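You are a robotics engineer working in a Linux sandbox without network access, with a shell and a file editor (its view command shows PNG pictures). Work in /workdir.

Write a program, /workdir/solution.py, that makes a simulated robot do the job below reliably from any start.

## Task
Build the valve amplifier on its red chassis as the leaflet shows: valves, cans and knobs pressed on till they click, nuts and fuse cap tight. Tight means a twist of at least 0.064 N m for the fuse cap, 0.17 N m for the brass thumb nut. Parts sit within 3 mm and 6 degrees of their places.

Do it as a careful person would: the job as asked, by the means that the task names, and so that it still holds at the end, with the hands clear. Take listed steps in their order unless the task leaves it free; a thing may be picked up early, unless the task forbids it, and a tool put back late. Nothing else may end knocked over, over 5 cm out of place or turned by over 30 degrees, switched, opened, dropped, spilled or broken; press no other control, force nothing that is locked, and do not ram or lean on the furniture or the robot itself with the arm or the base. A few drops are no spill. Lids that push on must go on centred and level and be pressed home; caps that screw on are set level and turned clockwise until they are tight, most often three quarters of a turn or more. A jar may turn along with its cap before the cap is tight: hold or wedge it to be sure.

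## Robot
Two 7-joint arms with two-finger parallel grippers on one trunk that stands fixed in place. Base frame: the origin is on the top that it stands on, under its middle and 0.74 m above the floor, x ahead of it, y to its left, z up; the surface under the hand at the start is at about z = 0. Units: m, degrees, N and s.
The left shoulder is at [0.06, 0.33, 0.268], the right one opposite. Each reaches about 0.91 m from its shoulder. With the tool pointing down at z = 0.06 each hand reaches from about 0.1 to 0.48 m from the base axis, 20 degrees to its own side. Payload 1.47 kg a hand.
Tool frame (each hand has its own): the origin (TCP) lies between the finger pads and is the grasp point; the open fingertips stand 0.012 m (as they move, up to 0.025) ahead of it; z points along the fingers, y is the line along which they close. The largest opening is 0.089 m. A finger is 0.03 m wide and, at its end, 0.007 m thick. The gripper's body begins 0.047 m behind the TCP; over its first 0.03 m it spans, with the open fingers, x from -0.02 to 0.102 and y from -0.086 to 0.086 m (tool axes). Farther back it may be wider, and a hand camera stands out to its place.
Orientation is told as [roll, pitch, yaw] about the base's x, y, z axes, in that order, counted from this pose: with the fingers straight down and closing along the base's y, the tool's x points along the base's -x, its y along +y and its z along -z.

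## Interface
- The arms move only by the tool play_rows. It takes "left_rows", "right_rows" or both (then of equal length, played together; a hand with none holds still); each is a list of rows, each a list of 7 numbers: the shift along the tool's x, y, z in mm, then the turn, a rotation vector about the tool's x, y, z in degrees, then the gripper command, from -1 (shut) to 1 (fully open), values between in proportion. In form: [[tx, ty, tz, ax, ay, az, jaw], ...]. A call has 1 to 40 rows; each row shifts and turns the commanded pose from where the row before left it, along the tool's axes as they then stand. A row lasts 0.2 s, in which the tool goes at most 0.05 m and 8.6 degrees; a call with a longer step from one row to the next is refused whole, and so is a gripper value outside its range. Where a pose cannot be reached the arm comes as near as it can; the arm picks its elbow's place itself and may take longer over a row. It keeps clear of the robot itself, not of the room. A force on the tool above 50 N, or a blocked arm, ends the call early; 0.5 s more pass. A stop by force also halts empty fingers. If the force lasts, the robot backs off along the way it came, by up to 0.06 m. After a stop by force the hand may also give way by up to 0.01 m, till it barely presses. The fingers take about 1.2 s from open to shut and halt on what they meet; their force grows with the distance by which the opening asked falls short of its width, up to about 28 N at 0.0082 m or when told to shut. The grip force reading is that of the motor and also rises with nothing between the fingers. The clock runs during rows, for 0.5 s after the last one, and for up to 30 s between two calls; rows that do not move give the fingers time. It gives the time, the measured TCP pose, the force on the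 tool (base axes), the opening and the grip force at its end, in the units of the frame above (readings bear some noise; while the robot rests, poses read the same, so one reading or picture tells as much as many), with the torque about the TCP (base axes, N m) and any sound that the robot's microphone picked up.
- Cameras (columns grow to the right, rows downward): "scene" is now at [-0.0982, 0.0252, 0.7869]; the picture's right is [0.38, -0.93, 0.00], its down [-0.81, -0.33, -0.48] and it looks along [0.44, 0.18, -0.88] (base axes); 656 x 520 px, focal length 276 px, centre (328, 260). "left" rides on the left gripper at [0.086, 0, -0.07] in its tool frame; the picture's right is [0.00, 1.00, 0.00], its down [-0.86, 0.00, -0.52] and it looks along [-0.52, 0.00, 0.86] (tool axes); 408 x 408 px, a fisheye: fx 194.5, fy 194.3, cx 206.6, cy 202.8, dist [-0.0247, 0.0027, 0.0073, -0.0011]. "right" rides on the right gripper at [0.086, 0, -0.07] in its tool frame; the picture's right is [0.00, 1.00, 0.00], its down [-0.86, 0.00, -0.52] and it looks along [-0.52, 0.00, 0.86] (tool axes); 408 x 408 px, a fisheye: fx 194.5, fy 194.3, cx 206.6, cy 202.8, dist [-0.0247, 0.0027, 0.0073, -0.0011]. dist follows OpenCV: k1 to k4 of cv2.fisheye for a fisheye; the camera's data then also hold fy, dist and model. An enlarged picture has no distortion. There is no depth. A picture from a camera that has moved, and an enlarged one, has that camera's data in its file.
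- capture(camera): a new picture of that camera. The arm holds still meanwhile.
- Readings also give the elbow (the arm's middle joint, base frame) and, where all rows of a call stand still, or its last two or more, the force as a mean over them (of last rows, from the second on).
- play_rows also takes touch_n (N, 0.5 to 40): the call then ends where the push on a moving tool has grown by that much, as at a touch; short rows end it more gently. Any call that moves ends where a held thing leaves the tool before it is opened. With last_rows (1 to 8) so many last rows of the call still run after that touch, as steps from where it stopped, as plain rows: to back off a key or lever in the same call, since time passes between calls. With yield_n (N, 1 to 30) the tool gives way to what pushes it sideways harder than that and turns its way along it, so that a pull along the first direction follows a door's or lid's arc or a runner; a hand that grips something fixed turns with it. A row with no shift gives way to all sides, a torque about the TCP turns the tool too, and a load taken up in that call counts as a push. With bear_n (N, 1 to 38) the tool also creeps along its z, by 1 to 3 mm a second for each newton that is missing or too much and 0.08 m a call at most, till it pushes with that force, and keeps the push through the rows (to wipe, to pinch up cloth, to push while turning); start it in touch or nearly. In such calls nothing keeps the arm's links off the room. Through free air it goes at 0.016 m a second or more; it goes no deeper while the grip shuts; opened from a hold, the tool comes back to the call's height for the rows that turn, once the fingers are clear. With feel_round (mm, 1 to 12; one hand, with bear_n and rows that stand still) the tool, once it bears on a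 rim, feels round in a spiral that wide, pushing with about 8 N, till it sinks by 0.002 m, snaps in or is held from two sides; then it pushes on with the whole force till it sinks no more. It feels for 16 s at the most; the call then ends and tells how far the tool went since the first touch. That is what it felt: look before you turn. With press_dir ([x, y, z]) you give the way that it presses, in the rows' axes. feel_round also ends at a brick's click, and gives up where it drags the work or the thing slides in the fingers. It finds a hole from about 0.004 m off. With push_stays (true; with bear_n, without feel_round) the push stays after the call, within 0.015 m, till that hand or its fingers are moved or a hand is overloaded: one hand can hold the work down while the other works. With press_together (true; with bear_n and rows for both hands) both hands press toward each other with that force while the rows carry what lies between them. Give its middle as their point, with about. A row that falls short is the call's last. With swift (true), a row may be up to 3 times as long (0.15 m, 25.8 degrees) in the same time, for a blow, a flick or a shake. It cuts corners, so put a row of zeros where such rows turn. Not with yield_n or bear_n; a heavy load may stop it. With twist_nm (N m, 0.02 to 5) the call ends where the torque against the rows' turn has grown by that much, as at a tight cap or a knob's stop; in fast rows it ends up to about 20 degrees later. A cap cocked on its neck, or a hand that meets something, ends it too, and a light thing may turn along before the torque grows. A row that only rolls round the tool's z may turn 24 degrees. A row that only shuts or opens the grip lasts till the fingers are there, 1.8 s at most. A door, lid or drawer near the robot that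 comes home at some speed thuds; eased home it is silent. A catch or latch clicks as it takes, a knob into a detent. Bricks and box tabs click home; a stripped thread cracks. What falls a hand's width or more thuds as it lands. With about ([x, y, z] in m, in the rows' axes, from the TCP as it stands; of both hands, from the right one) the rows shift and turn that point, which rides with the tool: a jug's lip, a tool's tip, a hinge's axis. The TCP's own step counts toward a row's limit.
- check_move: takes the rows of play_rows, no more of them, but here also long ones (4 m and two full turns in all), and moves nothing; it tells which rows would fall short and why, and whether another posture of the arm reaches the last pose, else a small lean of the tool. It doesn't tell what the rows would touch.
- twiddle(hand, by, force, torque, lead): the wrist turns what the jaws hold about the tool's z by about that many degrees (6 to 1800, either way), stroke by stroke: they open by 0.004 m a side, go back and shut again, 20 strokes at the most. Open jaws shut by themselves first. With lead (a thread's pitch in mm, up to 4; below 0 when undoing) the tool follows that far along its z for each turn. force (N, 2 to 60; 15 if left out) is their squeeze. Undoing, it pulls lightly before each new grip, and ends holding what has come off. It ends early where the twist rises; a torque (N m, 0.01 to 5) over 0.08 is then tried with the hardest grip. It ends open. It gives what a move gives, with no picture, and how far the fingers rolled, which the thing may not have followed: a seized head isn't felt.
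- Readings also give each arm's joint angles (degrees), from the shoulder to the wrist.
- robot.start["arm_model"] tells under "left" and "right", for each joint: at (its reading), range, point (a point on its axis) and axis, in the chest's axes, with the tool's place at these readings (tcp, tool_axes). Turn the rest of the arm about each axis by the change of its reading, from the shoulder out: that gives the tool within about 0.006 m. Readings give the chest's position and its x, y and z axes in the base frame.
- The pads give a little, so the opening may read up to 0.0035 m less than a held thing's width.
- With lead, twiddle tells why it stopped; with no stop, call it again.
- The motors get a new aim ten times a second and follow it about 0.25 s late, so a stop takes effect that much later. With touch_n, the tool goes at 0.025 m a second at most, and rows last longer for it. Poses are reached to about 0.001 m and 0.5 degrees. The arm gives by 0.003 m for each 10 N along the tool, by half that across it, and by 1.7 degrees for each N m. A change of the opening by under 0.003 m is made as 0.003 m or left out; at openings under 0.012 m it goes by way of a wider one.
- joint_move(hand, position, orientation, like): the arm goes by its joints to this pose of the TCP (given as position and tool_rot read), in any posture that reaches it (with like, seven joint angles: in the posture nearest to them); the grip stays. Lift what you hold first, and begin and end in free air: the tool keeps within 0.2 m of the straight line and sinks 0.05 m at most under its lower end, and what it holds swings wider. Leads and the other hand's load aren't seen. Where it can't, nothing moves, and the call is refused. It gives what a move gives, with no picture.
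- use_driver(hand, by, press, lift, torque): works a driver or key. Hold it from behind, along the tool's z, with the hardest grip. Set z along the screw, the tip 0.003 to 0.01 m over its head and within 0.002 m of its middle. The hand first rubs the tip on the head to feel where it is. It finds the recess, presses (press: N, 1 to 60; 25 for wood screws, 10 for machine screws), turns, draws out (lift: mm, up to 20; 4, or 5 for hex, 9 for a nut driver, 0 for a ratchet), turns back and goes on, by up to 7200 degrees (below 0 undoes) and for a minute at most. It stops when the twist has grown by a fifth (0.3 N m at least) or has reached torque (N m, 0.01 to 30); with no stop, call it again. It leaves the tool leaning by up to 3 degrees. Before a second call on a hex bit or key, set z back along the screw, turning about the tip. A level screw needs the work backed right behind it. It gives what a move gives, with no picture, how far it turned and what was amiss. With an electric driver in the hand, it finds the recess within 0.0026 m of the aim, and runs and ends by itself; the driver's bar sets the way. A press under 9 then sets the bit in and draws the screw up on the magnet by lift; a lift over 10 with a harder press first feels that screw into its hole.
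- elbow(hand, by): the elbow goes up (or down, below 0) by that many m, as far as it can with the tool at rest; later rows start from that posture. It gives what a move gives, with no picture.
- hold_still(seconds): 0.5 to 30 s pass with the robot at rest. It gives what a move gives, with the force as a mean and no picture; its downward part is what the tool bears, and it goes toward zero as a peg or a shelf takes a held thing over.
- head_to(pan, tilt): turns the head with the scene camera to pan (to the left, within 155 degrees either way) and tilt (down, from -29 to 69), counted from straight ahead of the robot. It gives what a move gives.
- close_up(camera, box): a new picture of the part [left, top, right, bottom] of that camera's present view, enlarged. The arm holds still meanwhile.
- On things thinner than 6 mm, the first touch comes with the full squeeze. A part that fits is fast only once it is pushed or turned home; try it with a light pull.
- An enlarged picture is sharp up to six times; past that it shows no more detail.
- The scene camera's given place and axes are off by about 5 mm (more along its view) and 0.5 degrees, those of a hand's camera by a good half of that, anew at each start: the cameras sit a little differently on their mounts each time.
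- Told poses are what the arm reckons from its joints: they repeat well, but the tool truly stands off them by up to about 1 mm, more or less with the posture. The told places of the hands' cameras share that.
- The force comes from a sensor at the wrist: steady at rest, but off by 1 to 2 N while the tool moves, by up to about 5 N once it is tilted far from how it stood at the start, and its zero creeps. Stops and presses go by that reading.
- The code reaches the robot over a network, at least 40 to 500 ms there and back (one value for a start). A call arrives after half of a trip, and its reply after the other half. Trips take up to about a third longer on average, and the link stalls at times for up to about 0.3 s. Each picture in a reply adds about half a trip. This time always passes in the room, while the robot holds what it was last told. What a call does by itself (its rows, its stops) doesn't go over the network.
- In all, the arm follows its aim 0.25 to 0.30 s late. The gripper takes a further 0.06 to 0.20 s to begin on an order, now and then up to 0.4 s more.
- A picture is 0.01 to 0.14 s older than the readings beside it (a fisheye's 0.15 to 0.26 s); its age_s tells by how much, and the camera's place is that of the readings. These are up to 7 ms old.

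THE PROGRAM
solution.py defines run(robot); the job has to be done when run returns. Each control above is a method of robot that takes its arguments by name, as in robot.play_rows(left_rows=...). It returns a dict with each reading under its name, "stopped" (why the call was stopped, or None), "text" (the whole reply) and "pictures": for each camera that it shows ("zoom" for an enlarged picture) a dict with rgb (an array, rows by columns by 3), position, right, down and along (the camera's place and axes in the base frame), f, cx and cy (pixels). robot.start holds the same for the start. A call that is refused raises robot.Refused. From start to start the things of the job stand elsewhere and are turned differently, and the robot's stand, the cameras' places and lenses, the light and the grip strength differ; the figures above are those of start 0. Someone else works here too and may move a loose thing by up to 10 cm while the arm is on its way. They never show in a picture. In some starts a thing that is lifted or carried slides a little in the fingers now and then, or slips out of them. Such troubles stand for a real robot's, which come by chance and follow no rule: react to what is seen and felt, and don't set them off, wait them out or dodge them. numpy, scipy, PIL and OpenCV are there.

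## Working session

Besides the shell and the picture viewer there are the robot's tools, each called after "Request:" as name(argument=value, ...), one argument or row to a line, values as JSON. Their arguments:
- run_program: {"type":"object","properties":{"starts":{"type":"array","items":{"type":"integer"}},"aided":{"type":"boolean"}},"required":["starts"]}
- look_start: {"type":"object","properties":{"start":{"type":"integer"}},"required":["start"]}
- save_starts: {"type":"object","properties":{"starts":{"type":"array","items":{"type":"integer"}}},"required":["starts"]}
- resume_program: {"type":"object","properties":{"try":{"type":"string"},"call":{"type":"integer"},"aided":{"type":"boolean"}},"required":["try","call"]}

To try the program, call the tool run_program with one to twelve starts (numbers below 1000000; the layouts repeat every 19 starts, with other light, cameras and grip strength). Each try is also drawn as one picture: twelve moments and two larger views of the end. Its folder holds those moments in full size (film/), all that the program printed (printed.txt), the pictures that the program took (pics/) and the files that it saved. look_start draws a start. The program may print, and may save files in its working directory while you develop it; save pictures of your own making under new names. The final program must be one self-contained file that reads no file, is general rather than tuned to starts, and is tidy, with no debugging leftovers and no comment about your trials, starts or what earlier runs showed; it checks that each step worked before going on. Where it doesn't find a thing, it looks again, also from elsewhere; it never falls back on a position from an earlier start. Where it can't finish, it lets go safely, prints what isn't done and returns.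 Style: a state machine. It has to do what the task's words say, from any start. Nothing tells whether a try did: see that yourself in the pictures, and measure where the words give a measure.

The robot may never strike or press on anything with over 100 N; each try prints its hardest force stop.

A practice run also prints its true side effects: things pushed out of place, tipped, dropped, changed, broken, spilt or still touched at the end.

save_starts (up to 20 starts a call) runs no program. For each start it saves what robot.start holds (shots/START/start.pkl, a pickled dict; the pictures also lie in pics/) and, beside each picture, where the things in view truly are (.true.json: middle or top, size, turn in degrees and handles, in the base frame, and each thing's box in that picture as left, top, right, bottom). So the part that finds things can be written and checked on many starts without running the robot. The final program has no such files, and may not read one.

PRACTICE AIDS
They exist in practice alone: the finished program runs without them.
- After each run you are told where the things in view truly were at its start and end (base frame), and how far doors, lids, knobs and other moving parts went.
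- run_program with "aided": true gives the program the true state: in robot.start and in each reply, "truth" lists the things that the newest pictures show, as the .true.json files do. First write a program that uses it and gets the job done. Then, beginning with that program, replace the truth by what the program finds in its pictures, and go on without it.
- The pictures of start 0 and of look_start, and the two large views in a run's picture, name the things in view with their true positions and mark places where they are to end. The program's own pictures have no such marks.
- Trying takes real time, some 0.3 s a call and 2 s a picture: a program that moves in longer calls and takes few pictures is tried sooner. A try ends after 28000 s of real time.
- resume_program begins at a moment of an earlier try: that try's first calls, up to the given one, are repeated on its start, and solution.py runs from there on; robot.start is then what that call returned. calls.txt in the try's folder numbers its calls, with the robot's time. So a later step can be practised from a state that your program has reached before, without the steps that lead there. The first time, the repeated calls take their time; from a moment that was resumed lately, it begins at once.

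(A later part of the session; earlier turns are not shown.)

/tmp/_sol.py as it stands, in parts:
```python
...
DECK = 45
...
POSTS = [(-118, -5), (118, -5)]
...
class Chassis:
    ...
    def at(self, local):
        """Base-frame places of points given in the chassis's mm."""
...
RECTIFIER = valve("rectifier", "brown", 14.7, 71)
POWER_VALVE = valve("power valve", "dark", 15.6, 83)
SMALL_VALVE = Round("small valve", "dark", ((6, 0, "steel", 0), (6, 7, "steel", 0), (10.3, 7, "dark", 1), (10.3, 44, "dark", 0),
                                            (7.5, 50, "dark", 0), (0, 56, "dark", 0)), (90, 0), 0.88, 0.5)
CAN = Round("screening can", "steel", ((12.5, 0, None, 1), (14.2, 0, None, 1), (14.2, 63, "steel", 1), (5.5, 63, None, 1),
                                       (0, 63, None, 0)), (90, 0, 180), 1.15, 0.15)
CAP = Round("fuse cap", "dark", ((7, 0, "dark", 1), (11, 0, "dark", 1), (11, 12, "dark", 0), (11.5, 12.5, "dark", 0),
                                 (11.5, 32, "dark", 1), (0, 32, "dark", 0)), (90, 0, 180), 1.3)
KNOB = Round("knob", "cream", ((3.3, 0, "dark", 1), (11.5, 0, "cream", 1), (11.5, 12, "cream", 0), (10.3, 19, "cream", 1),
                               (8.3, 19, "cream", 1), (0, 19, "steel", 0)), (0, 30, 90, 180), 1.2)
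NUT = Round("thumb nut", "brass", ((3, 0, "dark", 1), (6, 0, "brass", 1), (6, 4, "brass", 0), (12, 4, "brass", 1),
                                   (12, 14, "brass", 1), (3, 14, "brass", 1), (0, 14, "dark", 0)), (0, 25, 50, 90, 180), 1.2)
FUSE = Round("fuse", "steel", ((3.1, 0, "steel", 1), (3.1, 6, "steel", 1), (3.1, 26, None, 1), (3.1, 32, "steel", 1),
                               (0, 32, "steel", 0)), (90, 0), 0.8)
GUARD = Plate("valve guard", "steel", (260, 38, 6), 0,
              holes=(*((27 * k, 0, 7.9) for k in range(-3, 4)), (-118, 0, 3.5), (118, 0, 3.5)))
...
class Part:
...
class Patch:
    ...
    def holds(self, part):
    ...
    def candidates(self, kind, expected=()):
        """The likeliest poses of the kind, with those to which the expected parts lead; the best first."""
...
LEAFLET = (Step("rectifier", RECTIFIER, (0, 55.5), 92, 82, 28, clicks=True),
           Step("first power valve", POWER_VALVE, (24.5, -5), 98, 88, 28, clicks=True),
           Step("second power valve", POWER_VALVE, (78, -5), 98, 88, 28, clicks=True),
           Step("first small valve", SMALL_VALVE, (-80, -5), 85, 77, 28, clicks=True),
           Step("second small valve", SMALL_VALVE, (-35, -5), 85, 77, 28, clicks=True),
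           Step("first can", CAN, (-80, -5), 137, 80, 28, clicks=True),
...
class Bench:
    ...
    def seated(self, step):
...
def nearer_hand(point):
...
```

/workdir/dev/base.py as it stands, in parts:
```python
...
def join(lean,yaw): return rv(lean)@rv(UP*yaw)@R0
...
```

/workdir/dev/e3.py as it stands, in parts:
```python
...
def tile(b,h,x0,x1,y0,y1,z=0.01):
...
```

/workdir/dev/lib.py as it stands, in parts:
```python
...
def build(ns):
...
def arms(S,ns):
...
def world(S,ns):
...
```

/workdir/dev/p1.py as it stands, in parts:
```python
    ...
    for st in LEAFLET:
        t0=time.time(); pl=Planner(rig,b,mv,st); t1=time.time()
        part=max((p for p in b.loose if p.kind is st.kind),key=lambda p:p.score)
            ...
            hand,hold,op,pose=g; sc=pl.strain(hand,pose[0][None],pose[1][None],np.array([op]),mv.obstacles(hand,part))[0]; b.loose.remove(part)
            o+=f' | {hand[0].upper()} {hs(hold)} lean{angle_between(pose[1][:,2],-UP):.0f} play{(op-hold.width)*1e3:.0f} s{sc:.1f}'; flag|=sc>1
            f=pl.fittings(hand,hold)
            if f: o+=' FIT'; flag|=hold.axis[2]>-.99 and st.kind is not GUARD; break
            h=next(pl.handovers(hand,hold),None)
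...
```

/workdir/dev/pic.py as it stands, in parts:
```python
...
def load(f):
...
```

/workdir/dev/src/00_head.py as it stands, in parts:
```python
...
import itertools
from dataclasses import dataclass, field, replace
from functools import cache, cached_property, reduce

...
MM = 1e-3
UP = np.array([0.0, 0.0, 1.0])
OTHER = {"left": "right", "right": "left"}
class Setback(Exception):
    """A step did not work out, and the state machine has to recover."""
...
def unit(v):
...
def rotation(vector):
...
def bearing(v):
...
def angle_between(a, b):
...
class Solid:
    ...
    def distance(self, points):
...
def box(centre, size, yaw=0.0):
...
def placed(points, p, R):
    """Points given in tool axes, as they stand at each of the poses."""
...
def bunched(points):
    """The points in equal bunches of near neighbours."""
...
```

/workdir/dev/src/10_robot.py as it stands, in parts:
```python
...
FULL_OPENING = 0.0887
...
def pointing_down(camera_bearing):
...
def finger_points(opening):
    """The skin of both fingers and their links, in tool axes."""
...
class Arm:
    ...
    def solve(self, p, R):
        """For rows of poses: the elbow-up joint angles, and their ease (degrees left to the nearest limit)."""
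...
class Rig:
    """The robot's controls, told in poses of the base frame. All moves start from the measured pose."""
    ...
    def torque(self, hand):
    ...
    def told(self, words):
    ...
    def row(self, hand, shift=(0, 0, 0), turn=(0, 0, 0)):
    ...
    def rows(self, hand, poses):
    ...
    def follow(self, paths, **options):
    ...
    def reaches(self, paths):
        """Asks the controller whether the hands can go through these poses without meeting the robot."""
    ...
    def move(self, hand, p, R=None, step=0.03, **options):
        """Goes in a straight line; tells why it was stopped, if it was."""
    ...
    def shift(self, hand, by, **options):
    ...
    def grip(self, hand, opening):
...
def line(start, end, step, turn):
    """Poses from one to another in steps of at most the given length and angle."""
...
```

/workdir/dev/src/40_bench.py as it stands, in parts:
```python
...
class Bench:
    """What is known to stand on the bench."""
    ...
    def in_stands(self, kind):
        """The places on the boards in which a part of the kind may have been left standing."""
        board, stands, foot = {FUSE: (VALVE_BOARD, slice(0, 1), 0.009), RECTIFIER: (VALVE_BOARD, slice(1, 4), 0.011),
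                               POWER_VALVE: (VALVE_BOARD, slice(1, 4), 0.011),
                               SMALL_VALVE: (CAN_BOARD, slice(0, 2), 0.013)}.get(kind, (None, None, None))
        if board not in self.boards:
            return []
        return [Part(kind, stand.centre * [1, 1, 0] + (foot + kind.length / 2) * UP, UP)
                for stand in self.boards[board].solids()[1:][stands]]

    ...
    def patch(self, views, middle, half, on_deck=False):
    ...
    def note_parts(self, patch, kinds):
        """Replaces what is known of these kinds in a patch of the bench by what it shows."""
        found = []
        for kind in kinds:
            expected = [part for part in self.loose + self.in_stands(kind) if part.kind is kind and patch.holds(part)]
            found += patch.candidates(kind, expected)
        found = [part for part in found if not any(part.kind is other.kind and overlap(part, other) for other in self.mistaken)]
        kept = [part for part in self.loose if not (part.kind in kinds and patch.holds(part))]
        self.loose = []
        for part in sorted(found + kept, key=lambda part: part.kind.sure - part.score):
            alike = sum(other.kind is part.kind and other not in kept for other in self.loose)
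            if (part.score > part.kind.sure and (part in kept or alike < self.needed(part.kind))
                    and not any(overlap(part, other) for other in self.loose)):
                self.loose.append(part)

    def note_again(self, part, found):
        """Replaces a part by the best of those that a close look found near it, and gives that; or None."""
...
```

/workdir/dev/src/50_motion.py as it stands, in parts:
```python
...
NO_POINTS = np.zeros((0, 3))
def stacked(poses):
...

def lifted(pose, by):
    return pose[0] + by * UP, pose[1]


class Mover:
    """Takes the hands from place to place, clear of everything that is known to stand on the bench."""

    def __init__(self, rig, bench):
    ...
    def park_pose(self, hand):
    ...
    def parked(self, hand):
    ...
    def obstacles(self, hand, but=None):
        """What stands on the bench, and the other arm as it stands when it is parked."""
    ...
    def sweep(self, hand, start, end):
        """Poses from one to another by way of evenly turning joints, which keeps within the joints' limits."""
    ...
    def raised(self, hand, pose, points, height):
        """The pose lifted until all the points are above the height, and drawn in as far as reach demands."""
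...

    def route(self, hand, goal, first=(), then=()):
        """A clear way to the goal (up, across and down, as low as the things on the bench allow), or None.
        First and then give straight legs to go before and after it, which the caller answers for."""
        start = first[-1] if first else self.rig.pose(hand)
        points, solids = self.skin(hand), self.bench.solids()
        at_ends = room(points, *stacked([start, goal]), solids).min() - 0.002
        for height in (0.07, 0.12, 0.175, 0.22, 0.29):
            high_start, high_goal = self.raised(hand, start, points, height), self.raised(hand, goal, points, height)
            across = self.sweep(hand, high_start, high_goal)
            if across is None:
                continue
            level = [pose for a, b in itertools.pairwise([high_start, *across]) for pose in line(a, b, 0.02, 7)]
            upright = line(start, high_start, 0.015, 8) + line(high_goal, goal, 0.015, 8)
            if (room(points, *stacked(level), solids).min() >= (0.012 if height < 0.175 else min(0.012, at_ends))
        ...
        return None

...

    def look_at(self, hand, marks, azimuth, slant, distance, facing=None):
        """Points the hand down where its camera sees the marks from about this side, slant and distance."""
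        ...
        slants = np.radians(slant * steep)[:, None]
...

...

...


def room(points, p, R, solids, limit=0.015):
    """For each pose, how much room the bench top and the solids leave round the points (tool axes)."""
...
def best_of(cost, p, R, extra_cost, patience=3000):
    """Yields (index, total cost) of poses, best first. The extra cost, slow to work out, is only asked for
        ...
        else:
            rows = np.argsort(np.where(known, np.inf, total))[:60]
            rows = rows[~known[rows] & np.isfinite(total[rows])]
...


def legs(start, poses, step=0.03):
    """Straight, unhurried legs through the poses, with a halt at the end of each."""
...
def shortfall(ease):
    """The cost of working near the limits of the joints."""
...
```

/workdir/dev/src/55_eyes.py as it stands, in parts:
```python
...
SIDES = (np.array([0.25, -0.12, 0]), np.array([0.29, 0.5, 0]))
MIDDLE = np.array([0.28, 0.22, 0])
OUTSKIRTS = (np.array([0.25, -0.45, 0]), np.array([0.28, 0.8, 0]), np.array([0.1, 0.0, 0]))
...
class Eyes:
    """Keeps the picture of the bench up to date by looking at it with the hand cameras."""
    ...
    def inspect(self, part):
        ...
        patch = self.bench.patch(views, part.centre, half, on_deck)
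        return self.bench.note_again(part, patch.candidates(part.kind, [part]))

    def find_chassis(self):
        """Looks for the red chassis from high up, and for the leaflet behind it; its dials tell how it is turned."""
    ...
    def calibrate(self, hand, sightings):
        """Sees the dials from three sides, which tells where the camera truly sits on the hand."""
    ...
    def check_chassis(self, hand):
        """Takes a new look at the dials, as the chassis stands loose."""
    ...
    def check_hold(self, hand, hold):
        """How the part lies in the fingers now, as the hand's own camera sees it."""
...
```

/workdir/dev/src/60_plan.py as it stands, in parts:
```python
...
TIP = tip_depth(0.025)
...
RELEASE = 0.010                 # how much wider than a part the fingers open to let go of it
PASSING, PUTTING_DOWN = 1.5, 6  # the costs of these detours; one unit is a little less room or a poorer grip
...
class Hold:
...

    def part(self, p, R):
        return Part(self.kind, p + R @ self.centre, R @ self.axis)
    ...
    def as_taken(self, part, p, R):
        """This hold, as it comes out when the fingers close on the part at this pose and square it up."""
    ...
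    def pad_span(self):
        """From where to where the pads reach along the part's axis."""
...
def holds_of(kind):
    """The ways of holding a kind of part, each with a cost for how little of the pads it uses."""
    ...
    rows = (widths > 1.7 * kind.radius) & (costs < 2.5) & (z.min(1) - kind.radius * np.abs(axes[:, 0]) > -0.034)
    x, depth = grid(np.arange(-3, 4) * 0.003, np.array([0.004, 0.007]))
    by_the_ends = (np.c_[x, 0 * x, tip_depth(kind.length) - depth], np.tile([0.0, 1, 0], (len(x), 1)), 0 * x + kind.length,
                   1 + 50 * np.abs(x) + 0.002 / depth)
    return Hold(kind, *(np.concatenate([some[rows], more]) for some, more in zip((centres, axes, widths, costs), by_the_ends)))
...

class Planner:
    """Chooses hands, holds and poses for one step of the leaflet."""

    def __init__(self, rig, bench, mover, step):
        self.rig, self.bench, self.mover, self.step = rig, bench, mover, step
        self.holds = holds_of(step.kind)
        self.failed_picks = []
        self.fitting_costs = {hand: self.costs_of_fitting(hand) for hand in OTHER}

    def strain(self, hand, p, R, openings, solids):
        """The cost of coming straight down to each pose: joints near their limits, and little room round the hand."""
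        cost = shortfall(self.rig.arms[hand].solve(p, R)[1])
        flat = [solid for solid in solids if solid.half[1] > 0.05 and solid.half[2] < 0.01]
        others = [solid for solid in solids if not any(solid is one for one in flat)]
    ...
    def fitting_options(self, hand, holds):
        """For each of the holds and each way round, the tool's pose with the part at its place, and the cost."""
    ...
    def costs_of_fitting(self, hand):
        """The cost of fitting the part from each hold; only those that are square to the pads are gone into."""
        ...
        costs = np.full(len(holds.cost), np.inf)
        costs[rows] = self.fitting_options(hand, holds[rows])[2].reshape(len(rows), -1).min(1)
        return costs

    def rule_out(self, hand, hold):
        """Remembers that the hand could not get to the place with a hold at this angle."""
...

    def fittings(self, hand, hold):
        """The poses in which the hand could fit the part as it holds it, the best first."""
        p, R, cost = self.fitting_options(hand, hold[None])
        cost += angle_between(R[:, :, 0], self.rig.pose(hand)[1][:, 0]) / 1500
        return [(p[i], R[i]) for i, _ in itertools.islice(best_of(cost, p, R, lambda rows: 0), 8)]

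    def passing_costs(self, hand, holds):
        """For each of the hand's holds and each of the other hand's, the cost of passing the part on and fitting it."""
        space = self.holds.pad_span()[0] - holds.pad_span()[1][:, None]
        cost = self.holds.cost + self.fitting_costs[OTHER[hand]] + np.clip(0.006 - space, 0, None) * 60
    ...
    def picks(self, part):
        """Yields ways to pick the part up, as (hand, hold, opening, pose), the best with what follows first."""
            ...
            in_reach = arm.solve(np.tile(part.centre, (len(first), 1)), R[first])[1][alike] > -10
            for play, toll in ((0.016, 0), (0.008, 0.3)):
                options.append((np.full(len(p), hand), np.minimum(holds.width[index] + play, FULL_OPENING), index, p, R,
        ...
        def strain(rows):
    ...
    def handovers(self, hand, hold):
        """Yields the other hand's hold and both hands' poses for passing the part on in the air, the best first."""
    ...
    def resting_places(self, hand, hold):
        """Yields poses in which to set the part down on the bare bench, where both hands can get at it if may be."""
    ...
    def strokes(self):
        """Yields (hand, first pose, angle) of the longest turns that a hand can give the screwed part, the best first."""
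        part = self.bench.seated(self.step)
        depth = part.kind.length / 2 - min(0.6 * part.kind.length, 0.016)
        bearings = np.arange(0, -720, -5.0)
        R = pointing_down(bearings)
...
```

```bash
cd /workdir/dev; python - <<'EOF'
p='src/50_motion.py'; s=open(p).read()
s=s.replace("rows = np.argsort(np.where(known, np.inf, total))[:60]","rows = np.argsort(np.where(known, np.inf, total))[:60 + known.sum() // 2]")
open(p,'w').write(s)
p='src/60_plan.py'; s=open(p).read()
s=s.replace('''        """The cost of coming straight down to each pose: joints near their limits, and little room round the hand."""
        cost = shortfall(self.rig.arms[hand].solve(p, R)[1])
''','''        """The cost of coming straight down to each pose: a long reach, joints near their limits, little room."""
        arm = self.rig.arms[hand]
        cost = shortfall(arm.solve(p, R)[1]) + (np.linalg.norm(p - arm.foot, axis=1) / 0.7) ** 4
''')
s=s.replace("""        costs[rows] = self.fitting_options(hand, holds[rows])[2].reshape(len(rows), -1).min(1)
        return costs""","""        costs[rows] = self.fitting_options(hand, holds[rows])[2].reshape(len(rows), -1).min(1)
        return costs + holds.cost""")
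s=s.replace("""            for play, toll in ((0.016, 0), (0.008, 0.3)):""","""            onward += 0.4 * (hand != nearer_hand(part.centre))
            for play, toll in ((0.016, 0), (0.008, 0.3)):""")
open(p,'w').write(s)
EOF
cat > x.py <<'EOF'
from lib import *
build(globals()); G=globals()
np.set_printoptions(precision=1,suppress=True,linewidth=200)
rig,b,mv=world(100,G)
for p in b.loose: print(p.kind.name,p.centre*1e3,np.round(p.axis,2).tolist(), ((p.centre-[b.chassis.x,b.chassis.y,0])@rotation(b.chassis.yaw*UP))*1e3)
print(b.chassis)
for k,v in b.boards.items(): print(k.name,v.centre*1e3,bearing(v.axis))
b.fitted=list(LEAFLET[:11])
pl=Planner(rig,b,mv,LEAFLET[11]); part=b.seated(LEAFLET[11])
for depth in (0.016,0.012,0.009):
  bearings=b.chassis.yaw+np.arange(0,360,5.);R=pointing_down(bearings); p=np.tile(part.centre+(0.016-depth+TIP)*UP,(len(R),1))
  for h in OTHER:
    s=pl.strain(h,p,R,np.full(len(p),0.023+RELEASE),mv.obstacles(h)); print(depth,h,{int(k*5):round(v,1) for k,v in enumerate(s.tolist()) if v<9})
EOF
python x.py
```

```text
valve guard [375.  -72.1  18.7] [-0.0, -1.0, -0.01] [295.5 102.3  18.7]
thumb nut [  78.4 -127.4    6.8] [0.06, 0.03, 1.0] [ 352.5 -194.     6.8]
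thumb nut [ 253.9 -201.1   16.2] [-0.02, 0.15, 0.99] [425.3 -18.1  16.2]
knob [221.  502.4  20. ] [0.01, -0.0, 1.0] [-278.1  -54.9   20. ]
knob [233.  395.2  19.4] [0.02, 0.04, 1.0] [-170.9  -42.3   19.4]
rectifier [ 292.1 -123.5   22.8] [0.94, 0.35, -0.01] [347.5  19.7  22.8]
power valve [305.4   8.9  52.3] [0.01, -0.01, 1.0] [215.   32.2  52.3]
fuse cap [252.8 -74.2  19.9] [0.25, 0.97, 0.03] [298.3 -19.9  19.9]
screening can [323.2 579.6  22.9] [0.92, -0.38, 0.0] [-355.8   46.9   22.9]
knob [178.8 599.6  13.9] [-0.49, 0.09, 0.87] [-375.   -97.7   13.9]
screening can [283.1 381.   14. ] [-1.0, -0.01, -0.02] [-157.     7.9   14. ]
small valve [317.4 460.   20.1] [-0.16, 0.99, -0.01] [-236.2   41.8   20.1]
small valve [398.  407.4  20. ] [0.23, -0.97, -0.06] [-184.1  122.6   20. ]
power valve [304.9 -70.8  52.8] [-0.01, -0.01, 1.0] [294.7  32.2  52.8]
fuse [230.1   8.6  25. ] [0.0, 0.0, 1.0] [215.7 -43.1  25. ]
Chassis(x=np.float64(0.27436018360493775), y=np.float64(0.22404006857700398), yaw=np.float64(269.6800733383667))
valve board [299.6 -71.8   4.5] -0.3528174585730584
can board [299.5 493.9   4.5] -0.30346124493758164
lead board [538.8 557.4   4.5] -90.2842028666002
0.016 left {75: 0.8, 80: 0.2, 85: 0.1, 90: 0.1, 95: 0.1, 100: 0.2, 105: 0.8, 255: 0.8, 260: 0.2, 265: 0.1, 270: 0.1, 275: 0.1, 280: 0.2, 285: 0.8}
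0.016 right {75: 1.0, 80: 0.4, 85: 0.3, 90: 0.3, 95: 0.3, 100: 0.4, 105: 1.0, 255: 1.0, 260: 0.4, 265: 0.3, 270: 0.3, 275: 0.3, 280: 0.4, 285: 1.0}
0.012 left {70: 0.6, 75: 0.3, 80: 0.1, 85: 0.1, 90: 0.1, 95: 0.1, 100: 0.1, 105: 0.3, 110: 0.6, 115: 0.6, 120: 1.1, 250: 0.6, 255: 0.3, 260: 0.1, 265: 0.1, 270: 0.1, 275: 0.1, 280: 0.1, 285: 0.3, 290: 0.6, 295: 0.6, 300: 1.1}
0.012 right {70: 0.8, 75: 0.5, 80: 0.3, 85: 0.3, 90: 0.3, 95: 0.3, 100: 0.3, 105: 0.5, 110: 0.8, 115: 0.8, 120: 1.3, 250: 0.8, 255: 0.5, 260: 0.3, 265: 0.3, 270: 0.3, 275: 0.3, 280: 0.3, 285: 0.5, 290: 0.8, 295: 0.8, 300: 1.3}
0.009 left {70: 0.4, 75: 0.0, 80: 0.0, 85: 0.0, 90: 0.0, 95: 0.0, 100: 0.0, 105: 0.0, 110: 0.0, 115: 0.2, 120: 1.0, 250: 0.4, 255: 0.0, 260: 0.0, 265: 0.0, 270: 0.0, 275: 0.0, 280: 0.0, 285: 0.0, 290: 0.0, 295: 0.2, 300: 1.0}
0.009 right {70: 0.6, 75: 0.3, 80: 0.3, 85: 0.3, 90: 0.3, 95: 0.3, 100: 0.3, 105: 0.3, 110: 0.3, 115: 0.4, 120: 1.3, 250: 0.6, 255: 0.3, 260: 0.3, 265: 0.3, 270: 0.3, 275: 0.3, 280: 0.3, 285: 0.3, 290: 0.3, 295: 0.4, 300: 1.3}
```

```bash
cd /workdir; ls shots/5/pics; python - <<'EOF'
from PIL import Image
im=Image.open('/workdir/shots/5/pics/000_scene.png'); print(im.size)
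im.crop((180,120,480,380)).resize((1200,1040),Image.BICUBIC).save('/workdir/pics/m.png')
EOF
```

```text
000_left.json
000_left.png
000_left.true.json
000_right.json
000_right.png
000_right.true.json
000_scene.json
000_scene.png
000_scene.true.json
(656, 520)
```

View /workdir/pics/m.png

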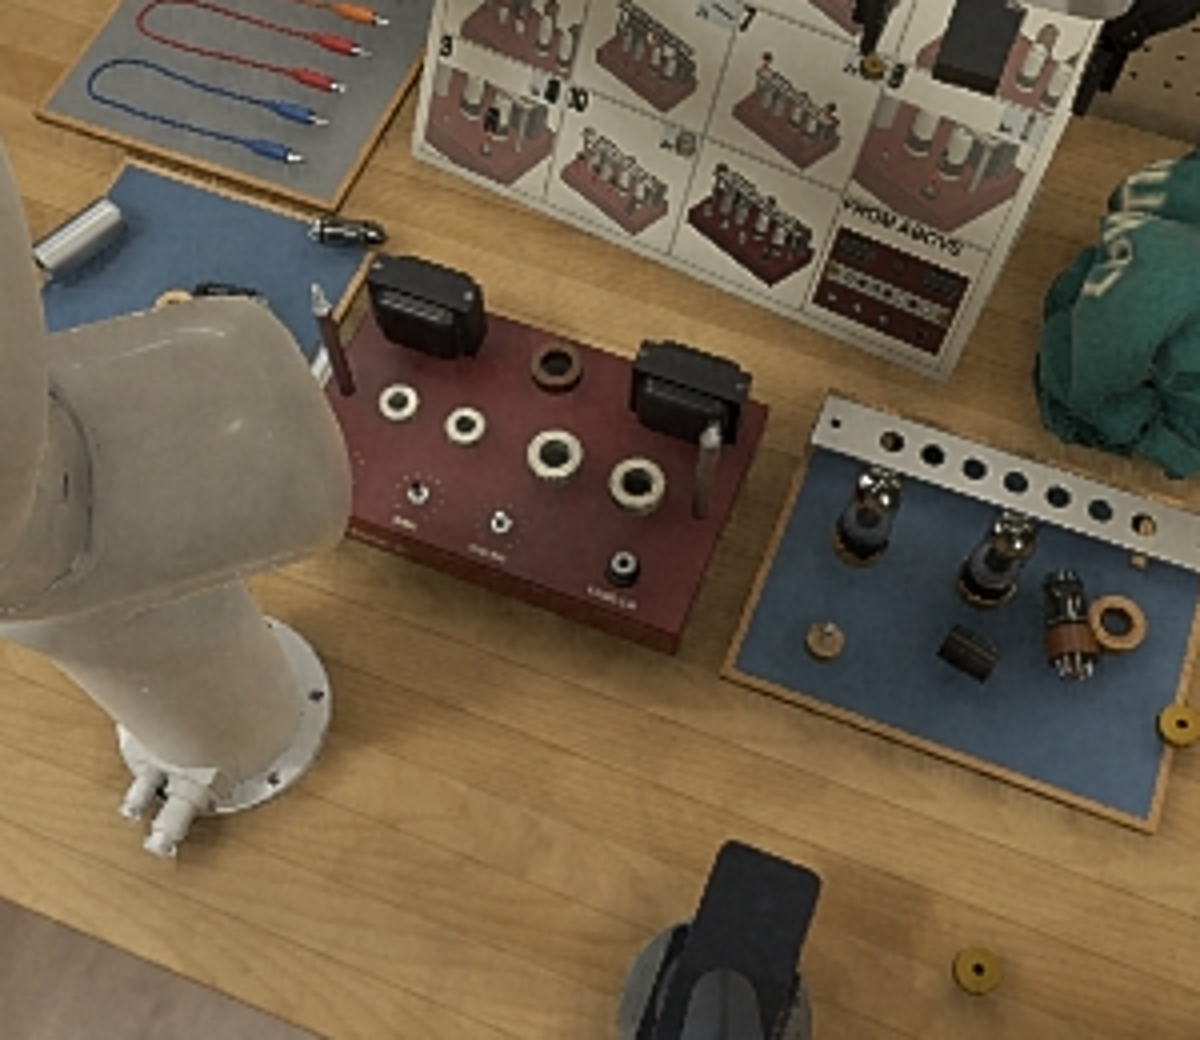

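```bash
cd /workdir/dev; python - <<'EOF'
p='src/40_bench.py'; s=open(p).read()
s=s.replace("return [Part(kind, stand.centre * [1, 1, 0] + (foot + kind.length / 2) * UP, UP)","return [Part(kind, stand.centre * [1, 1, 0] + (foot + kind.length / 2) * UP, UP, kind.sure)")
s=s.replace("if (part.score > part.kind.sure and (part in kept","if (part.score >= part.kind.sure and (part in kept")
open(p,'w').write(s)

p='src/50_motion.py'; s=open(p).read()
old=s[s.index("    def route(self, hand, goal"):s.index("    def look_at(self")]
new='''    def route(self, hand, goal, beside=()):
        """A clear way to the goal (up, across and down, as low as the things on the bench allow), or None."""
        start, points, solids = self.rig.pose(hand), self.skin(hand), [*self.bench.solids(), *beside]
        at_ends = room(points, *stacked([start, goal]), solids).min() - 0.002
        for height in (0.07, 0.12, 0.175, 0.22, 0.29):
            high_start, high_goal = self.raised(hand, start, points, height), self.raised(hand, goal, points, height)
            across = self.sweep(hand, high_start, high_goal)
            if across is None:
                continue
            level = [pose for a, b in itertools.pairwise([high_start, *across]) for pose in line(a, b, 0.02, 7)]
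            upright = line(start, high_start, 0.015, 8) + line(high_goal, goal, 0.015, 8)
            if (room(points, *stacked(level), solids).min() >= (0.012 if height < 0.175 else min(0.012, at_ends))
                    and room(points, *stacked(upright), solids).min() >= min(0.003, at_ends)):
                up = legs(start, [high_start], 0.05) if high_start[0][2] > start[0][2] else []
                down = [high_goal] + line(high_goal, goal, 0.05, 8) if high_goal[0][2] > goal[0][2] else []
                return up + across + down + [goal]
        return None

    def drive(self, paths):
        stopped = self.rig.follow(paths, swift=True)
        for hand, path in paths.items():
            p, R = self.rig.pose(hand)
            if stopped or np.linalg.norm(p - path[-1][0]) > 0.008 or np.abs(R - path[-1][1]).max() > 0.06:
                raise Setback(f"the {hand} hand did not get there: {stopped or 'out of reach'}")

    def hand_solids(self, hand):
        """Roughly the room that a hand and its load take up."""
        bunches = bunched(placed(self.skin(hand), *self.rig.pose(hand)))
        return [box((bunch.min(0) + bunch.max(0)) / 2, np.ptp(bunch, axis=0)) for bunch in bunches]

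    def parking(self, hand):
        """The way to the parking place as {hand: path}; nothing if the hand is there already."""
        if self.parked(hand):
            return {}
        path = self.route(hand, self.park_pose(hand), self.hand_solids(OTHER[hand]))
        if path is None:
            raise Setback(f"no clear way to park the {hand} hand")
        return {hand: path}

    def park(self, hand):
        if path := self.parking(hand):
            self.drive(path)

    def go(self, hand, goal, later=(), meeting=False):
        """Takes a hand to its goal, if the arm can also go on from there through the later poses.
        The other hand gets out of the way, unless the two are meeting."""
        other = OTHER[hand]
        if len(self.load[hand]) and not meeting:
            self.park(other)
        path = self.route(hand, goal, self.hand_solids(other) if meeting else ())
        if path is None:
            return False
        whole, aside = {hand: path + legs(path[-1], later)}, {} if meeting else self.parking(other)
        if aside and not self.rig.reaches(whole | aside):
            self.drive(aside)
            aside = {}
        if not aside and not self.rig.reaches(whole):
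            return False
        self.drive({hand: path} | aside)
        return True

    def feel_way(self, hand, pose):
        """Goes straight to a pose, ready to stop at a touch. Gives the distance by which it was stopped short."""
        if self.rig.move(hand, *pose, touch_n=4):
            return np.linalg.norm(self.rig.pose(hand)[0] - pose[0])
        return 0.0

'''
s=s.replace(old,new)
s=s.replace('''def lifted(pose, by):
    return pose[0] + by * UP, pose[1]
''','''def lifted(pose, by):
    return pose[0] + by * UP, pose[1]


def drawn_back(pose, by):
    return pose[0] - by * pose[1][:, 2], pose[1]
''')
open(p,'w').write(s)

p='src/60_plan.py'; s=open(p).read()
s=s.replace('''    def part(self, p, R):''','''    def aimed(self, R, target):
        """The tool's pose nearest to the given axes that puts the part where the target is."""
        axis = R @ self.axis
        across = np.cross(axis, target.axis * np.sign(axis @ target.axis))
        R = rotation(unit(across) * np.degrees(np.arcsin(np.linalg.norm(across)))) @ R
        return target.centre - R @ self.centre, R

    def part(self, p, R):''')
s=s.replace("np.array([0.004, 0.007]))\n    by_the_ends","np.array([0.001, 0.004, 0.007]))\n    by_the_ends")
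s=s.replace("1 + 50 * np.abs(x) + 0.002 / depth)","1 + 50 * np.abs(x) + 0.3 * kind.radius / (depth + 0.003))")
old=s[s.index("class Planner:"):s.index("    def strain(self")]
new='''class Planner:
    """Chooses hands, holds and poses for one step of the leaflet; without a step, for putting a part aside."""

    def __init__(self, rig, bench, mover, kind, step=None):
        self.rig, self.bench, self.mover, self.step = rig, bench, mover, step
        self.holds = holds_of(kind)
        self.tried_picks = []
        self.fitting_costs = {hand: self.costs_of_fitting(hand) if step else self.holds.cost + np.inf for hand in OTHER}

'''
s=s.replace(old,new).replace("self.failed_picks","self.tried_picks")
old=s[s.index("    def fittings(self"):s.index("    def passing_costs")]
new='''    def fittings(self, hand, hold):
        """The cost of fitting the part as the hand holds it, and the poses in which to try it, the best first."""
        if np.isinf(self.fitting_costs[hand][angle_between(self.holds.axis, hold.axis) < 8]).all():
            return np.inf, []
        p, R, cost = self.fitting_options(hand, hold[None])
        cost += angle_between(R[:, :, 0], self.rig.pose(hand)[1][:, 0]) / 1500
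        return cost.min(), [(p[i], R[i]) for i, _ in itertools.islice(best_of(cost, p, R, lambda rows: 0), 8)]

'''
s=s.replace(old,new)
s=s.replace("depth = part.kind.length / 2 - min(0.6 * part.kind.length, 0.016)\n","depth = part.kind.length / 2 - 0.009\n")
open(p,'w').write(s)
EOF
cat > src/70_job.py <<'EOF'


# ---------------------------------------------------------------------------------------------- the state machine

class State(Enum):
    """Each state is carried out by the method of Job that has its name, which gives the next state."""
    SURVEY = auto()
    CHOOSE = auto()
    SEARCH = auto()
    INSPECT = auto()
    PICK = auto()
    CLEAR_WAY = auto()
    DECIDE = auto()
    PASS_OVER = auto()
    PUT_DOWN = auto()
    FIT = auto()
    TIGHTEN = auto()
    RECOVER = auto()
    FINISH = auto()
    DONE = auto()


PATIENCE = 8   # setbacks in one step before the job is given up
SURVEYED = (RECTIFIER, POWER_VALVE, SMALL_VALVE, CAN, GUARD, NUT, CAP, KNOB)


class Job:
    def __init__(self, robot):
        self.rig = Rig(robot)
        self.bench = Bench(self.rig.arms.values())
        self.mover = Mover(self.rig, self.bench)
        self.eyes = Eyes(self.rig, self.bench, self.mover)
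        self.to_do = list(LEAFLET)
        self.surveyed = False
        self.setbacks = 0
        self.planner = None
        self.part = None              # the loose part that is being gone for
        self.hand = self.hold = None  # who holds it, and how
        self.last_seen = None         # where a part went missing
        self.places = []              # where a missing part is yet to be looked for

    def run(self):
        state = State.SURVEY
        while state is not State.DONE:
            try:
                state = getattr(self, state.name.lower())()
            except Setback as setback:
                self.setbacks += 1
                print(f"{self.to_do[0].name if self.to_do else 'finish'}: {setback}")
                state = State.RECOVER if self.setbacks < PATIENCE + 4 else State.DONE
        print("Not done: " + ", ".join(step.name for step in self.to_do) if self.to_do else "The amplifier is built.")

    # ------------------------------------------------------------------ holding and letting go

    def take(self, hand, hold):
        self.hand, self.hold = hand, hold
        self.mover.load[hand] = hold.skin()

    def grips(self, hand, width):
        return -0.005 < self.rig.opening(hand) - width < 0.003

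    def check_grip(self):
        if not self.grips(self.hand, self.hold.width):
            raise Setback("the part left the fingers")

    def let_go(self):
        self.rig.grip(self.hand, min(self.hold.width + RELEASE, FULL_OPENING))
        self.mover.load[self.hand], self.hold = NO_POINTS, None

    def step_done(self):
        self.to_do.pop(0)
        self.setbacks, self.planner, self.last_seen, self.places = 0, None, None, []
        return State.CHOOSE

    # ------------------------------------------------------------------ finding

    def survey(self):
        sightings = [self.eyes.find_chassis()]
        for side in SIDES:
            self.eyes.calibrate(nearer_hand(side), sightings)
            self.eyes.survey(side, 0.22, SURVEYED)
        self.bench.loose += self.bench.in_stands(FUSE)
        self.surveyed, self.setbacks = True, 0
        return State.CHOOSE

    def choose(self):
        if not self.to_do:
            return State.FINISH
        step = self.to_do[0]
        if self.planner is None or self.planner.step is not step:
            self.planner = Planner(self.rig, self.bench, self.mover, step.kind, step)
        if step in self.bench.fitted:
            return State.TIGHTEN
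        self.part = max((part for part in self.bench.loose if part.kind is step.kind), key=lambda part: part.score, default=None)
        return State.INSPECT if self.part else State.SEARCH

    def search(self):
        """Looks for a missing part in one more place: near where it was last, then all over, from new sides each time."""
        bench, kind = self.bench, self.to_do[0].kind
        if not self.places:
            if self.last_seen is None:
                bench.mistaken = []
            deck = bench.chassis.at([0, 0, DECK])
            self.places = [(side, 0.22, False) for side in (*SIDES, MIDDLE)] + [(deck, 0.15, True)]
            if self.last_seen is not None:
                self.places.sort(key=lambda place: np.linalg.norm((place[0] - self.last_seen)[:2]))
                self.places.insert(0, (self.last_seen * [1, 1, 0], 0.13, False))
            self.places += [(place, 0.22, False) for place in OUTSKIRTS]
            self.last_seen = None
        middle, half, on_deck = self.places.pop(0)
        self.eyes.survey(middle, half, [kind], 60 * self.setbacks, on_deck)
        if not self.places and not any(part.kind is kind for part in bench.loose):
            raise Setback(f"no {kind.name} was found")
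        return State.CHOOSE

    def inspect(self):
        seen = self.eyes.inspect(self.part)
        if seen is None:
            self.last_seen = self.part.centre
            return State.CHOOSE
        moved, self.part = np.linalg.norm(seen.centre - self.part.centre), seen
        return State.PICK if moved < 0.015 else State.INSPECT

    # ------------------------------------------------------------------ handling

    def pick(self):
        rig, part = self.rig, self.part
        for hand, hold, opening, pose in itertools.islice(self.planner.picks(part), 8):
            rig.jaws[hand] = opening
            hover = lifted(pose, part.skin()[:, 2].max() + 0.012 - placed(finger_points(opening), *pose)[:, 2].min())
            if self.mover.go(hand, hover, [pose, lifted(pose, 0.05)]):
                break
        else:
            return State.CLEAR_WAY
        self.planner.tried_picks.append(pose)
        if short := self.mover.feel_way(hand, pose):
            if short > 0.003:
                raise Setback("the fingers met something on their way to the part")
            rig.shift(hand, MM * UP)
        rig.grip(hand, 0)
        if not self.grips(hand, hold.width):
            raise Setback("the fingers did not close on the part as they should")
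        self.bench.loose.remove(part)
        self.take(hand, hold.as_taken(part, *rig.pose(hand)))
        rig.shift(hand, 0.05 * UP)
        self.check_grip()
        return State.DECIDE

    def clear_way(self):
        """Goes for the neighbour that keeps the fingers from the part, to use it or to put it aside."""
        bench, skin = self.bench, self.part.skin()
        everything = bench.loose
        for other in sorted(everything, key=lambda other: other.distance(skin).min()):
            if other is not self.part and other.distance(skin).min() < 0.05:
                bench.loose = [part for part in everything if part is not other]
                helps = any(self.planner.picks(self.part))
                bench.loose = everything
                if helps and self.setbacks < PATIENCE:
                    if other.kind is not self.part.kind:
                        self.planner = Planner(self.rig, bench, self.mover, other.kind)
                    self.part, self.setbacks = other, self.setbacks + 1
                    return State.INSPECT
        self.part.score = self.part.kind.sure
        raise Setback(f"the fingers cannot get at the {self.part.kind.name}")

    def decide(self):
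        fitting = self.planner.fittings(self.hand, self.hold)[0]
        passing = self.planner.passing_costs(self.hand, self.hold[None]).min()
        if min(fitting, passing) > PUTTING_DOWN + 2 or self.setbacks >= PATIENCE:
            return State.PUT_DOWN
        return State.FIT if fitting <= passing else State.PASS_OVER

    def pass_over(self):
        """The other hand takes the part by its top, so that it can hold it upright."""
        rig, giver, taker = self.rig, self.hand, OTHER[self.hand]
        for hold, poses in itertools.islice(self.planner.handovers(giver, self.hold), 8):
            rig.jaws[taker] = hold.width + 0.024
            axis = poses[giver][1] @ self.hold.axis
            waiting = poses[taker][0] + 0.07 * axis, poses[taker][1]
            if (self.mover.go(giver, poses[giver], [drawn_back(poses[giver], 0.06)])
                    and self.mover.go(taker, waiting, [poses[taker]], meeting=True)):
                break
        else:
            self.planner.rule_out(taker, self.planner.holds[self.planner.passing_costs(giver, self.hold[None]).argmin()])
            raise Setback("the hands found no way to meet")
        self.take(giver, self.eyes.check_hold(giver, self.hold))
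        part = self.hold.part(*rig.pose(giver))
        p, R = hold.aimed(poses[taker][1], part)
        rig.move(taker, p + (hold.kind.length / 2 - hold.pad_span()[0] + 0.008) * part.axis, R)
        if short := self.mover.feel_way(taker, (p, R)):
            if short > 0.004:
                raise Setback("the second hand met something on its way to the part")
            rig.shift(taker, MM * part.axis)
        rig.grip(taker, 0)
        if not self.grips(taker, hold.width):
            raise Setback("the second hand did not get hold of the part")
        self.let_go()
        self.take(taker, hold.as_taken(part, *rig.pose(taker)))
        rig.move(giver, *drawn_back(rig.pose(giver), 0.06))
        self.check_grip()
        return State.DECIDE

    def put_down(self):
        rig, hand = self.rig, self.hand
        for pose in itertools.islice(self.planner.resting_places(hand, self.hold), 12):
            if self.mover.go(hand, lifted(pose, 0.03), [pose]):
                break
        else:
            raise Setback("found nowhere to put the part down")
        self.check_grip()
        self.mover.feel_way(hand, lifted(pose, -0.008))
        self.bench.loose.append(replace(self.hold.part(*rig.pose(hand)), score=self.hold.kind.sure + 1))
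        self.let_go()
        rig.shift(hand, 0.05 * UP)
        self.setbacks += 1
        return State.CHOOSE if self.setbacks < PATIENCE else State.FINISH

    # ------------------------------------------------------------------ fitting

    def fit(self):
        rig, hand, step = self.rig, self.hand, self.planner.step
        above = (step.entry - step.seat) * MM
        self.eyes.check_chassis(hand)
        for pose in self.planner.fittings(hand, self.hold)[1]:
            if self.mover.go(hand, lifted(pose, above + 0.02), [lifted(pose, -0.003)]):
                break
        else:
            self.planner.rule_out(hand, self.hold)
            raise Setback(f"the {hand} hand cannot get to the place")
        self.check_grip()
        self.take(hand, self.eyes.check_hold(hand, self.hold))
        pose = self.hold.aimed(pose[1], self.bench.seated(step))
        self.mover.feel_way(hand, lifted(pose, above + 0.004))
        self.press(step.push, [rig.row(hand)] * 3, feel_round=3 if self.setbacks == 0 else 5)
        if step.kind is GUARD:
            self.swing_onto_studs()
        if not (rig.told("snap") or self.is_fast() if step.clicks else abs(self.above_seat()) < 0.003):
            raise Setback("the part did not go home")
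        self.bench.fitted.append(step)
        self.let_go()
        rig.shift(hand, 0.05 * UP)
        return State.TIGHTEN if step.twist else self.step_done()

    def press(self, force, rows, **options):
        down = [float(v) for v in -UP @ self.rig.pose(self.hand)[1]]
        return self.rig.play({self.hand: rows}, bear_n=force, press_dir=down, **options)

    def above_seat(self):
        return self.hold.part(*self.rig.pose(self.hand)).centre[2] - self.planner.step.seat * MM

    def is_fast(self):
        """Tries the part with a light pull."""
        return self.above_seat() < 0.004 and bool(self.rig.shift(self.hand, 0.004 * UP, touch_n=4))

    def swing_onto_studs(self):
        """With one end on its stud, the guard is swung to and fro about it till the other end drops too."""
        rig, hand = self.rig, self.hand
        for post in POSTS:
            if self.above_seat() > 0.003:
                (p, R), pivot = rig.pose(hand), self.bench.chassis.at([*post, 0])
                turns = rotation(np.outer([0.2, 0.4, 0.6, 0.8, 0.6, 0.4, 0.2, 0, -0.2, -0.4, -0.6, -0.8, -0.4, 0], UP))
                self.press(self.planner.step.push, rig.rows(hand, [(pivot + turn @ (p - pivot), turn @ R) for turn in turns]))

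    def tighten(self):
        """Turns the part clockwise stroke by stroke, bearing lightly on it, till the twist has grown enough."""
        rig, step = self.rig, self.planner.step
        width = 2 * step.kind.radius
        for hand, (p, R), angle in itertools.islice(self.planner.strokes(), 8):
            rig.jaws[hand] = width + RELEASE
            stroke = [(p, rotation(-turn * UP) @ R) for turn in np.linspace(0, angle, 4)]
            if self.mover.go(hand, lifted((p, R), 0.022), stroke):
                break
        else:
            raise Setback("no hand can get at the part to turn it")
        if self.mover.feel_way(hand, (p, R)) > 0.003:
            raise Setback("the fingers met something on their way to the part")
        self.hand, turned = hand, 0
        while turned < 3000:
            rig.grip(hand, 0)
            if not self.grips(hand, width):
                raise Setback("the fingers did not close on the part as they should")
            count = int(np.ceil(angle / 12))
            stopped = self.press(4, [rig.row(hand, turn=(0, 0, angle / count))] * count, twist_nm=step.twist)
            now = (bearing(R[:, 0]) - bearing(rig.pose(hand)[1][:, 0]) + 10) % 360 - 10
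            turned += now
            if stopped:
                break
            rig.jaws[hand], count = width + RELEASE, int(now / 23) + 1
            rig.play({hand: [rig.row(hand)] + [rig.row(hand, turn=(0, 0, -now / count))] * count})
        print("turned", round(turned), rig.torque(hand), stopped)
        rig.grip(hand, width + RELEASE)
        rig.shift(hand, 0.04 * UP)
        if not stopped:
            raise Setback("the part does not get tight")
        return self.step_done()

    # ------------------------------------------------------------------ troubles, and the end

    def recover(self):
        """Frees both hands, and goes on from how things stand."""
        rig = self.rig
        if self.hold is not None and not self.grips(self.hand, self.hold.width):
            self.last_seen, self.places = rig.pose(self.hand)[0], []
            self.let_go()
        for hand in sorted(OTHER, key=lambda hand: hand == self.hand):
            if self.hold is None or hand != self.hand:
                rig.grip(hand, min(max(rig.jaws[hand], rig.opening(hand) + RELEASE), FULL_OPENING))
            self.mover.back_off(hand, self.hold is None or hand != self.hand)
        if self.hold is not None:
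            return State.DECIDE
        if self.setbacks >= PATIENCE or not self.to_do:
            return State.FINISH
        return State.CHOOSE if self.surveyed else State.SURVEY

    def finish(self):
        for hand in OTHER:
            self.mover.park(hand)
        return State.DONE


def run(robot):
    Job(robot).run()
EOF
python - <<'EOF'
p='/workdir/dev/src/00_head.py'; s=open(p).read()
s=s.replace("from dataclasses import dataclass, field, replace\n","from dataclasses import dataclass, replace\nfrom enum import Enum, auto\n")
open(p,'w').write(s)
p='/workdir/dev/src/50_motion.py'; s=open(p).read()
s=s.replace('''    def look_at(self, hand''','''    def back_off(self, hand, empty):
        """Draws a hand straight back from the other one if they are close, or else up from whatever it is at."""
        p, R = self.rig.pose(hand)
        if np.linalg.norm(p - self.rig.pose(OTHER[hand])[0]) < 0.12:
            if empty:
                self.rig.move(hand, *drawn_back((p, R), 0.08))
        elif room(self.skin(hand), *stacked([(p, R)]), self.bench.solids(), 0.03)[0] < 0.03:
            self.rig.shift(hand, 0.06 * UP)

    def look_at(self, hand''')
open(p,'w').write(s)
p='/workdir/dev/src/55_eyes.py'; s=open(p).read()
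s=s.replace('''        return self.bench.note_again(part, patch.candidates(part.kind, [part]))
''','''        seen = self.bench.note_again(part, patch.candidates(part.kind, [part]))
        if seen and abs(seen.axis[2]) > 0.99:
            seen.axis = UP * np.sign(seen.axis[2])
        return seen
''')
open(p,'w').write(s)
p='/workdir/dev/p1.py'; s=open(p).read()
s=s.replace("Planner(rig,b,mv,st)","Planner(rig,b,mv,st.kind,st)").replace("""            f=pl.fittings(hand,hold)
            if f:""","""            f=pl.fittings(hand,hold)[0]
            if f<=min(pl.passing_costs(hand,hold[None]).min(),8):""").replace("flag|=sc>1","flag|=sc>1.5")
open(p,'w').write(s)
EOF
df -h /workdir | tail -1; python - <<'EOF'
import pickle
st=pickle.load(open('/workdir/shots/0/start.pkl','rb')); print(st.keys())
import json; t=json.load(open('/workdir/shots/0/pics/000_scene.true.json')); print(t.keys()); print(t['things'][:4])
EOF
grep -n "truth" /workdir/dev/*.py | head
```

```text
/dev/vda        252G  2.2G   79G   3% /
dict_keys(['stopped', 'text', 'time', 'left_position', 'left_tool_rot', 'left_ft_force', 'left_wrist_torque', 'left_grip_width', 'left_grip_force', 'left_joint angles', 'left_elbow', 'right_position', 'right_tool_rot', 'right_ft_force', 'right_wrist_torque', 'right_grip_width', 'right_grip_force', 'right_joint angles', 'right_elbow', 'chest position', 'chest axes', 'head pan, tilt', 'pictures', 'arm_model'])
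dict_keys(['time_s', 'things'])
[{'name': 'amplifier chassis', 'centre': [0.291, 0.206, 0.077], 'size': [0.27, 0.17, 0.153], 'yaw': -159.0, 'tilt': 0, 'foot_top_z': [0.0, 0.153], 'box': [287, 198, 346, 297]}, {'name': 'fuse', 'centre': [0.23, 0.01, 0.025], 'size': [0.006, 0.006, 0.032], 'yaw': -90.0, 'tilt': 0, 'foot_top_z': [0.009, 0.041]}, {'name': 'valve guard', 'centre': [0.375, -0.07, 0.02], 'size': [0.26, 0.038, 0.006], 'yaw': -90.0, 'tilt': 0, 'foot_top_z': [0.017, 0.023], 'box': [368, 245, 452, 283]}, {'name': 'small valve', 'centre': [0.444, 0.349, 0.011], 'size': [0.021, 0.021, 0.056], 'yaw': 147.0, 'tilt': 90, 'foot_top_z': [-0.003, 0.024], 'box': [293, 203, 304, 215]}]
/workdir/dev/base.py:74:    def truth(s,*names):
/workdir/dev/base.py:76:        print('   truth',[(t['name'][:9],t['centre'],t['yaw'],t['tilt']) for t in r['truth'] if t['name'] in names])
/workdir/dev/c2.py:8:    t=[t for t in truth(S) if 'chassis' in t['name']][0]; T=Chassis(*t['centre'][:2],t['yaw'])
/workdir/dev/c3.py:9:    t=[t for t in truth(S) if 'chassis' in t['name']][0]; T=Chassis(*t['centre'][:2],t['yaw'])
/workdir/dev/e2.py:4:    print('   truth',[(t['centre'],t['yaw'],t['tilt']) for t in r['truth'] if t['name'] in name])
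/workdir/dev/e4.py:9:        over(b,h,CH(-80,-5,0),R,0.058+z); b.show(h); b.look(h,CH(-80,-5,70),14); feel(b,h,28); leave(b,h,0.033); b.truth('small valve')
/workdir/dev/e4.py:15:        over(b,h,CH(-80,-5,0),R,0.107+z); b.show(h); b.rel(h,[0,0,-0.06],step=0.005,touch_n=3); b.show(h); feel(b,h,28); leave(b,h,0.04); b.truth('small valve','screening can')
/workdir/dev/e4.py:20:        over(b,h,CH(118,-5,0),R,z+0.155); b.show(h); feel(b,h,8); b.truth('brass thumb nut')
/workdir/dev/e4.py:21:        turn(b,h,200,20,twist_nm=0.05,bear_n=4); b.truth('brass thumb nut')
/workdir/dev/e4.py:22:        turn(b,h,100,10,twist_nm=0.05,bear_n=4); b.truth('brass thumb nut')
```

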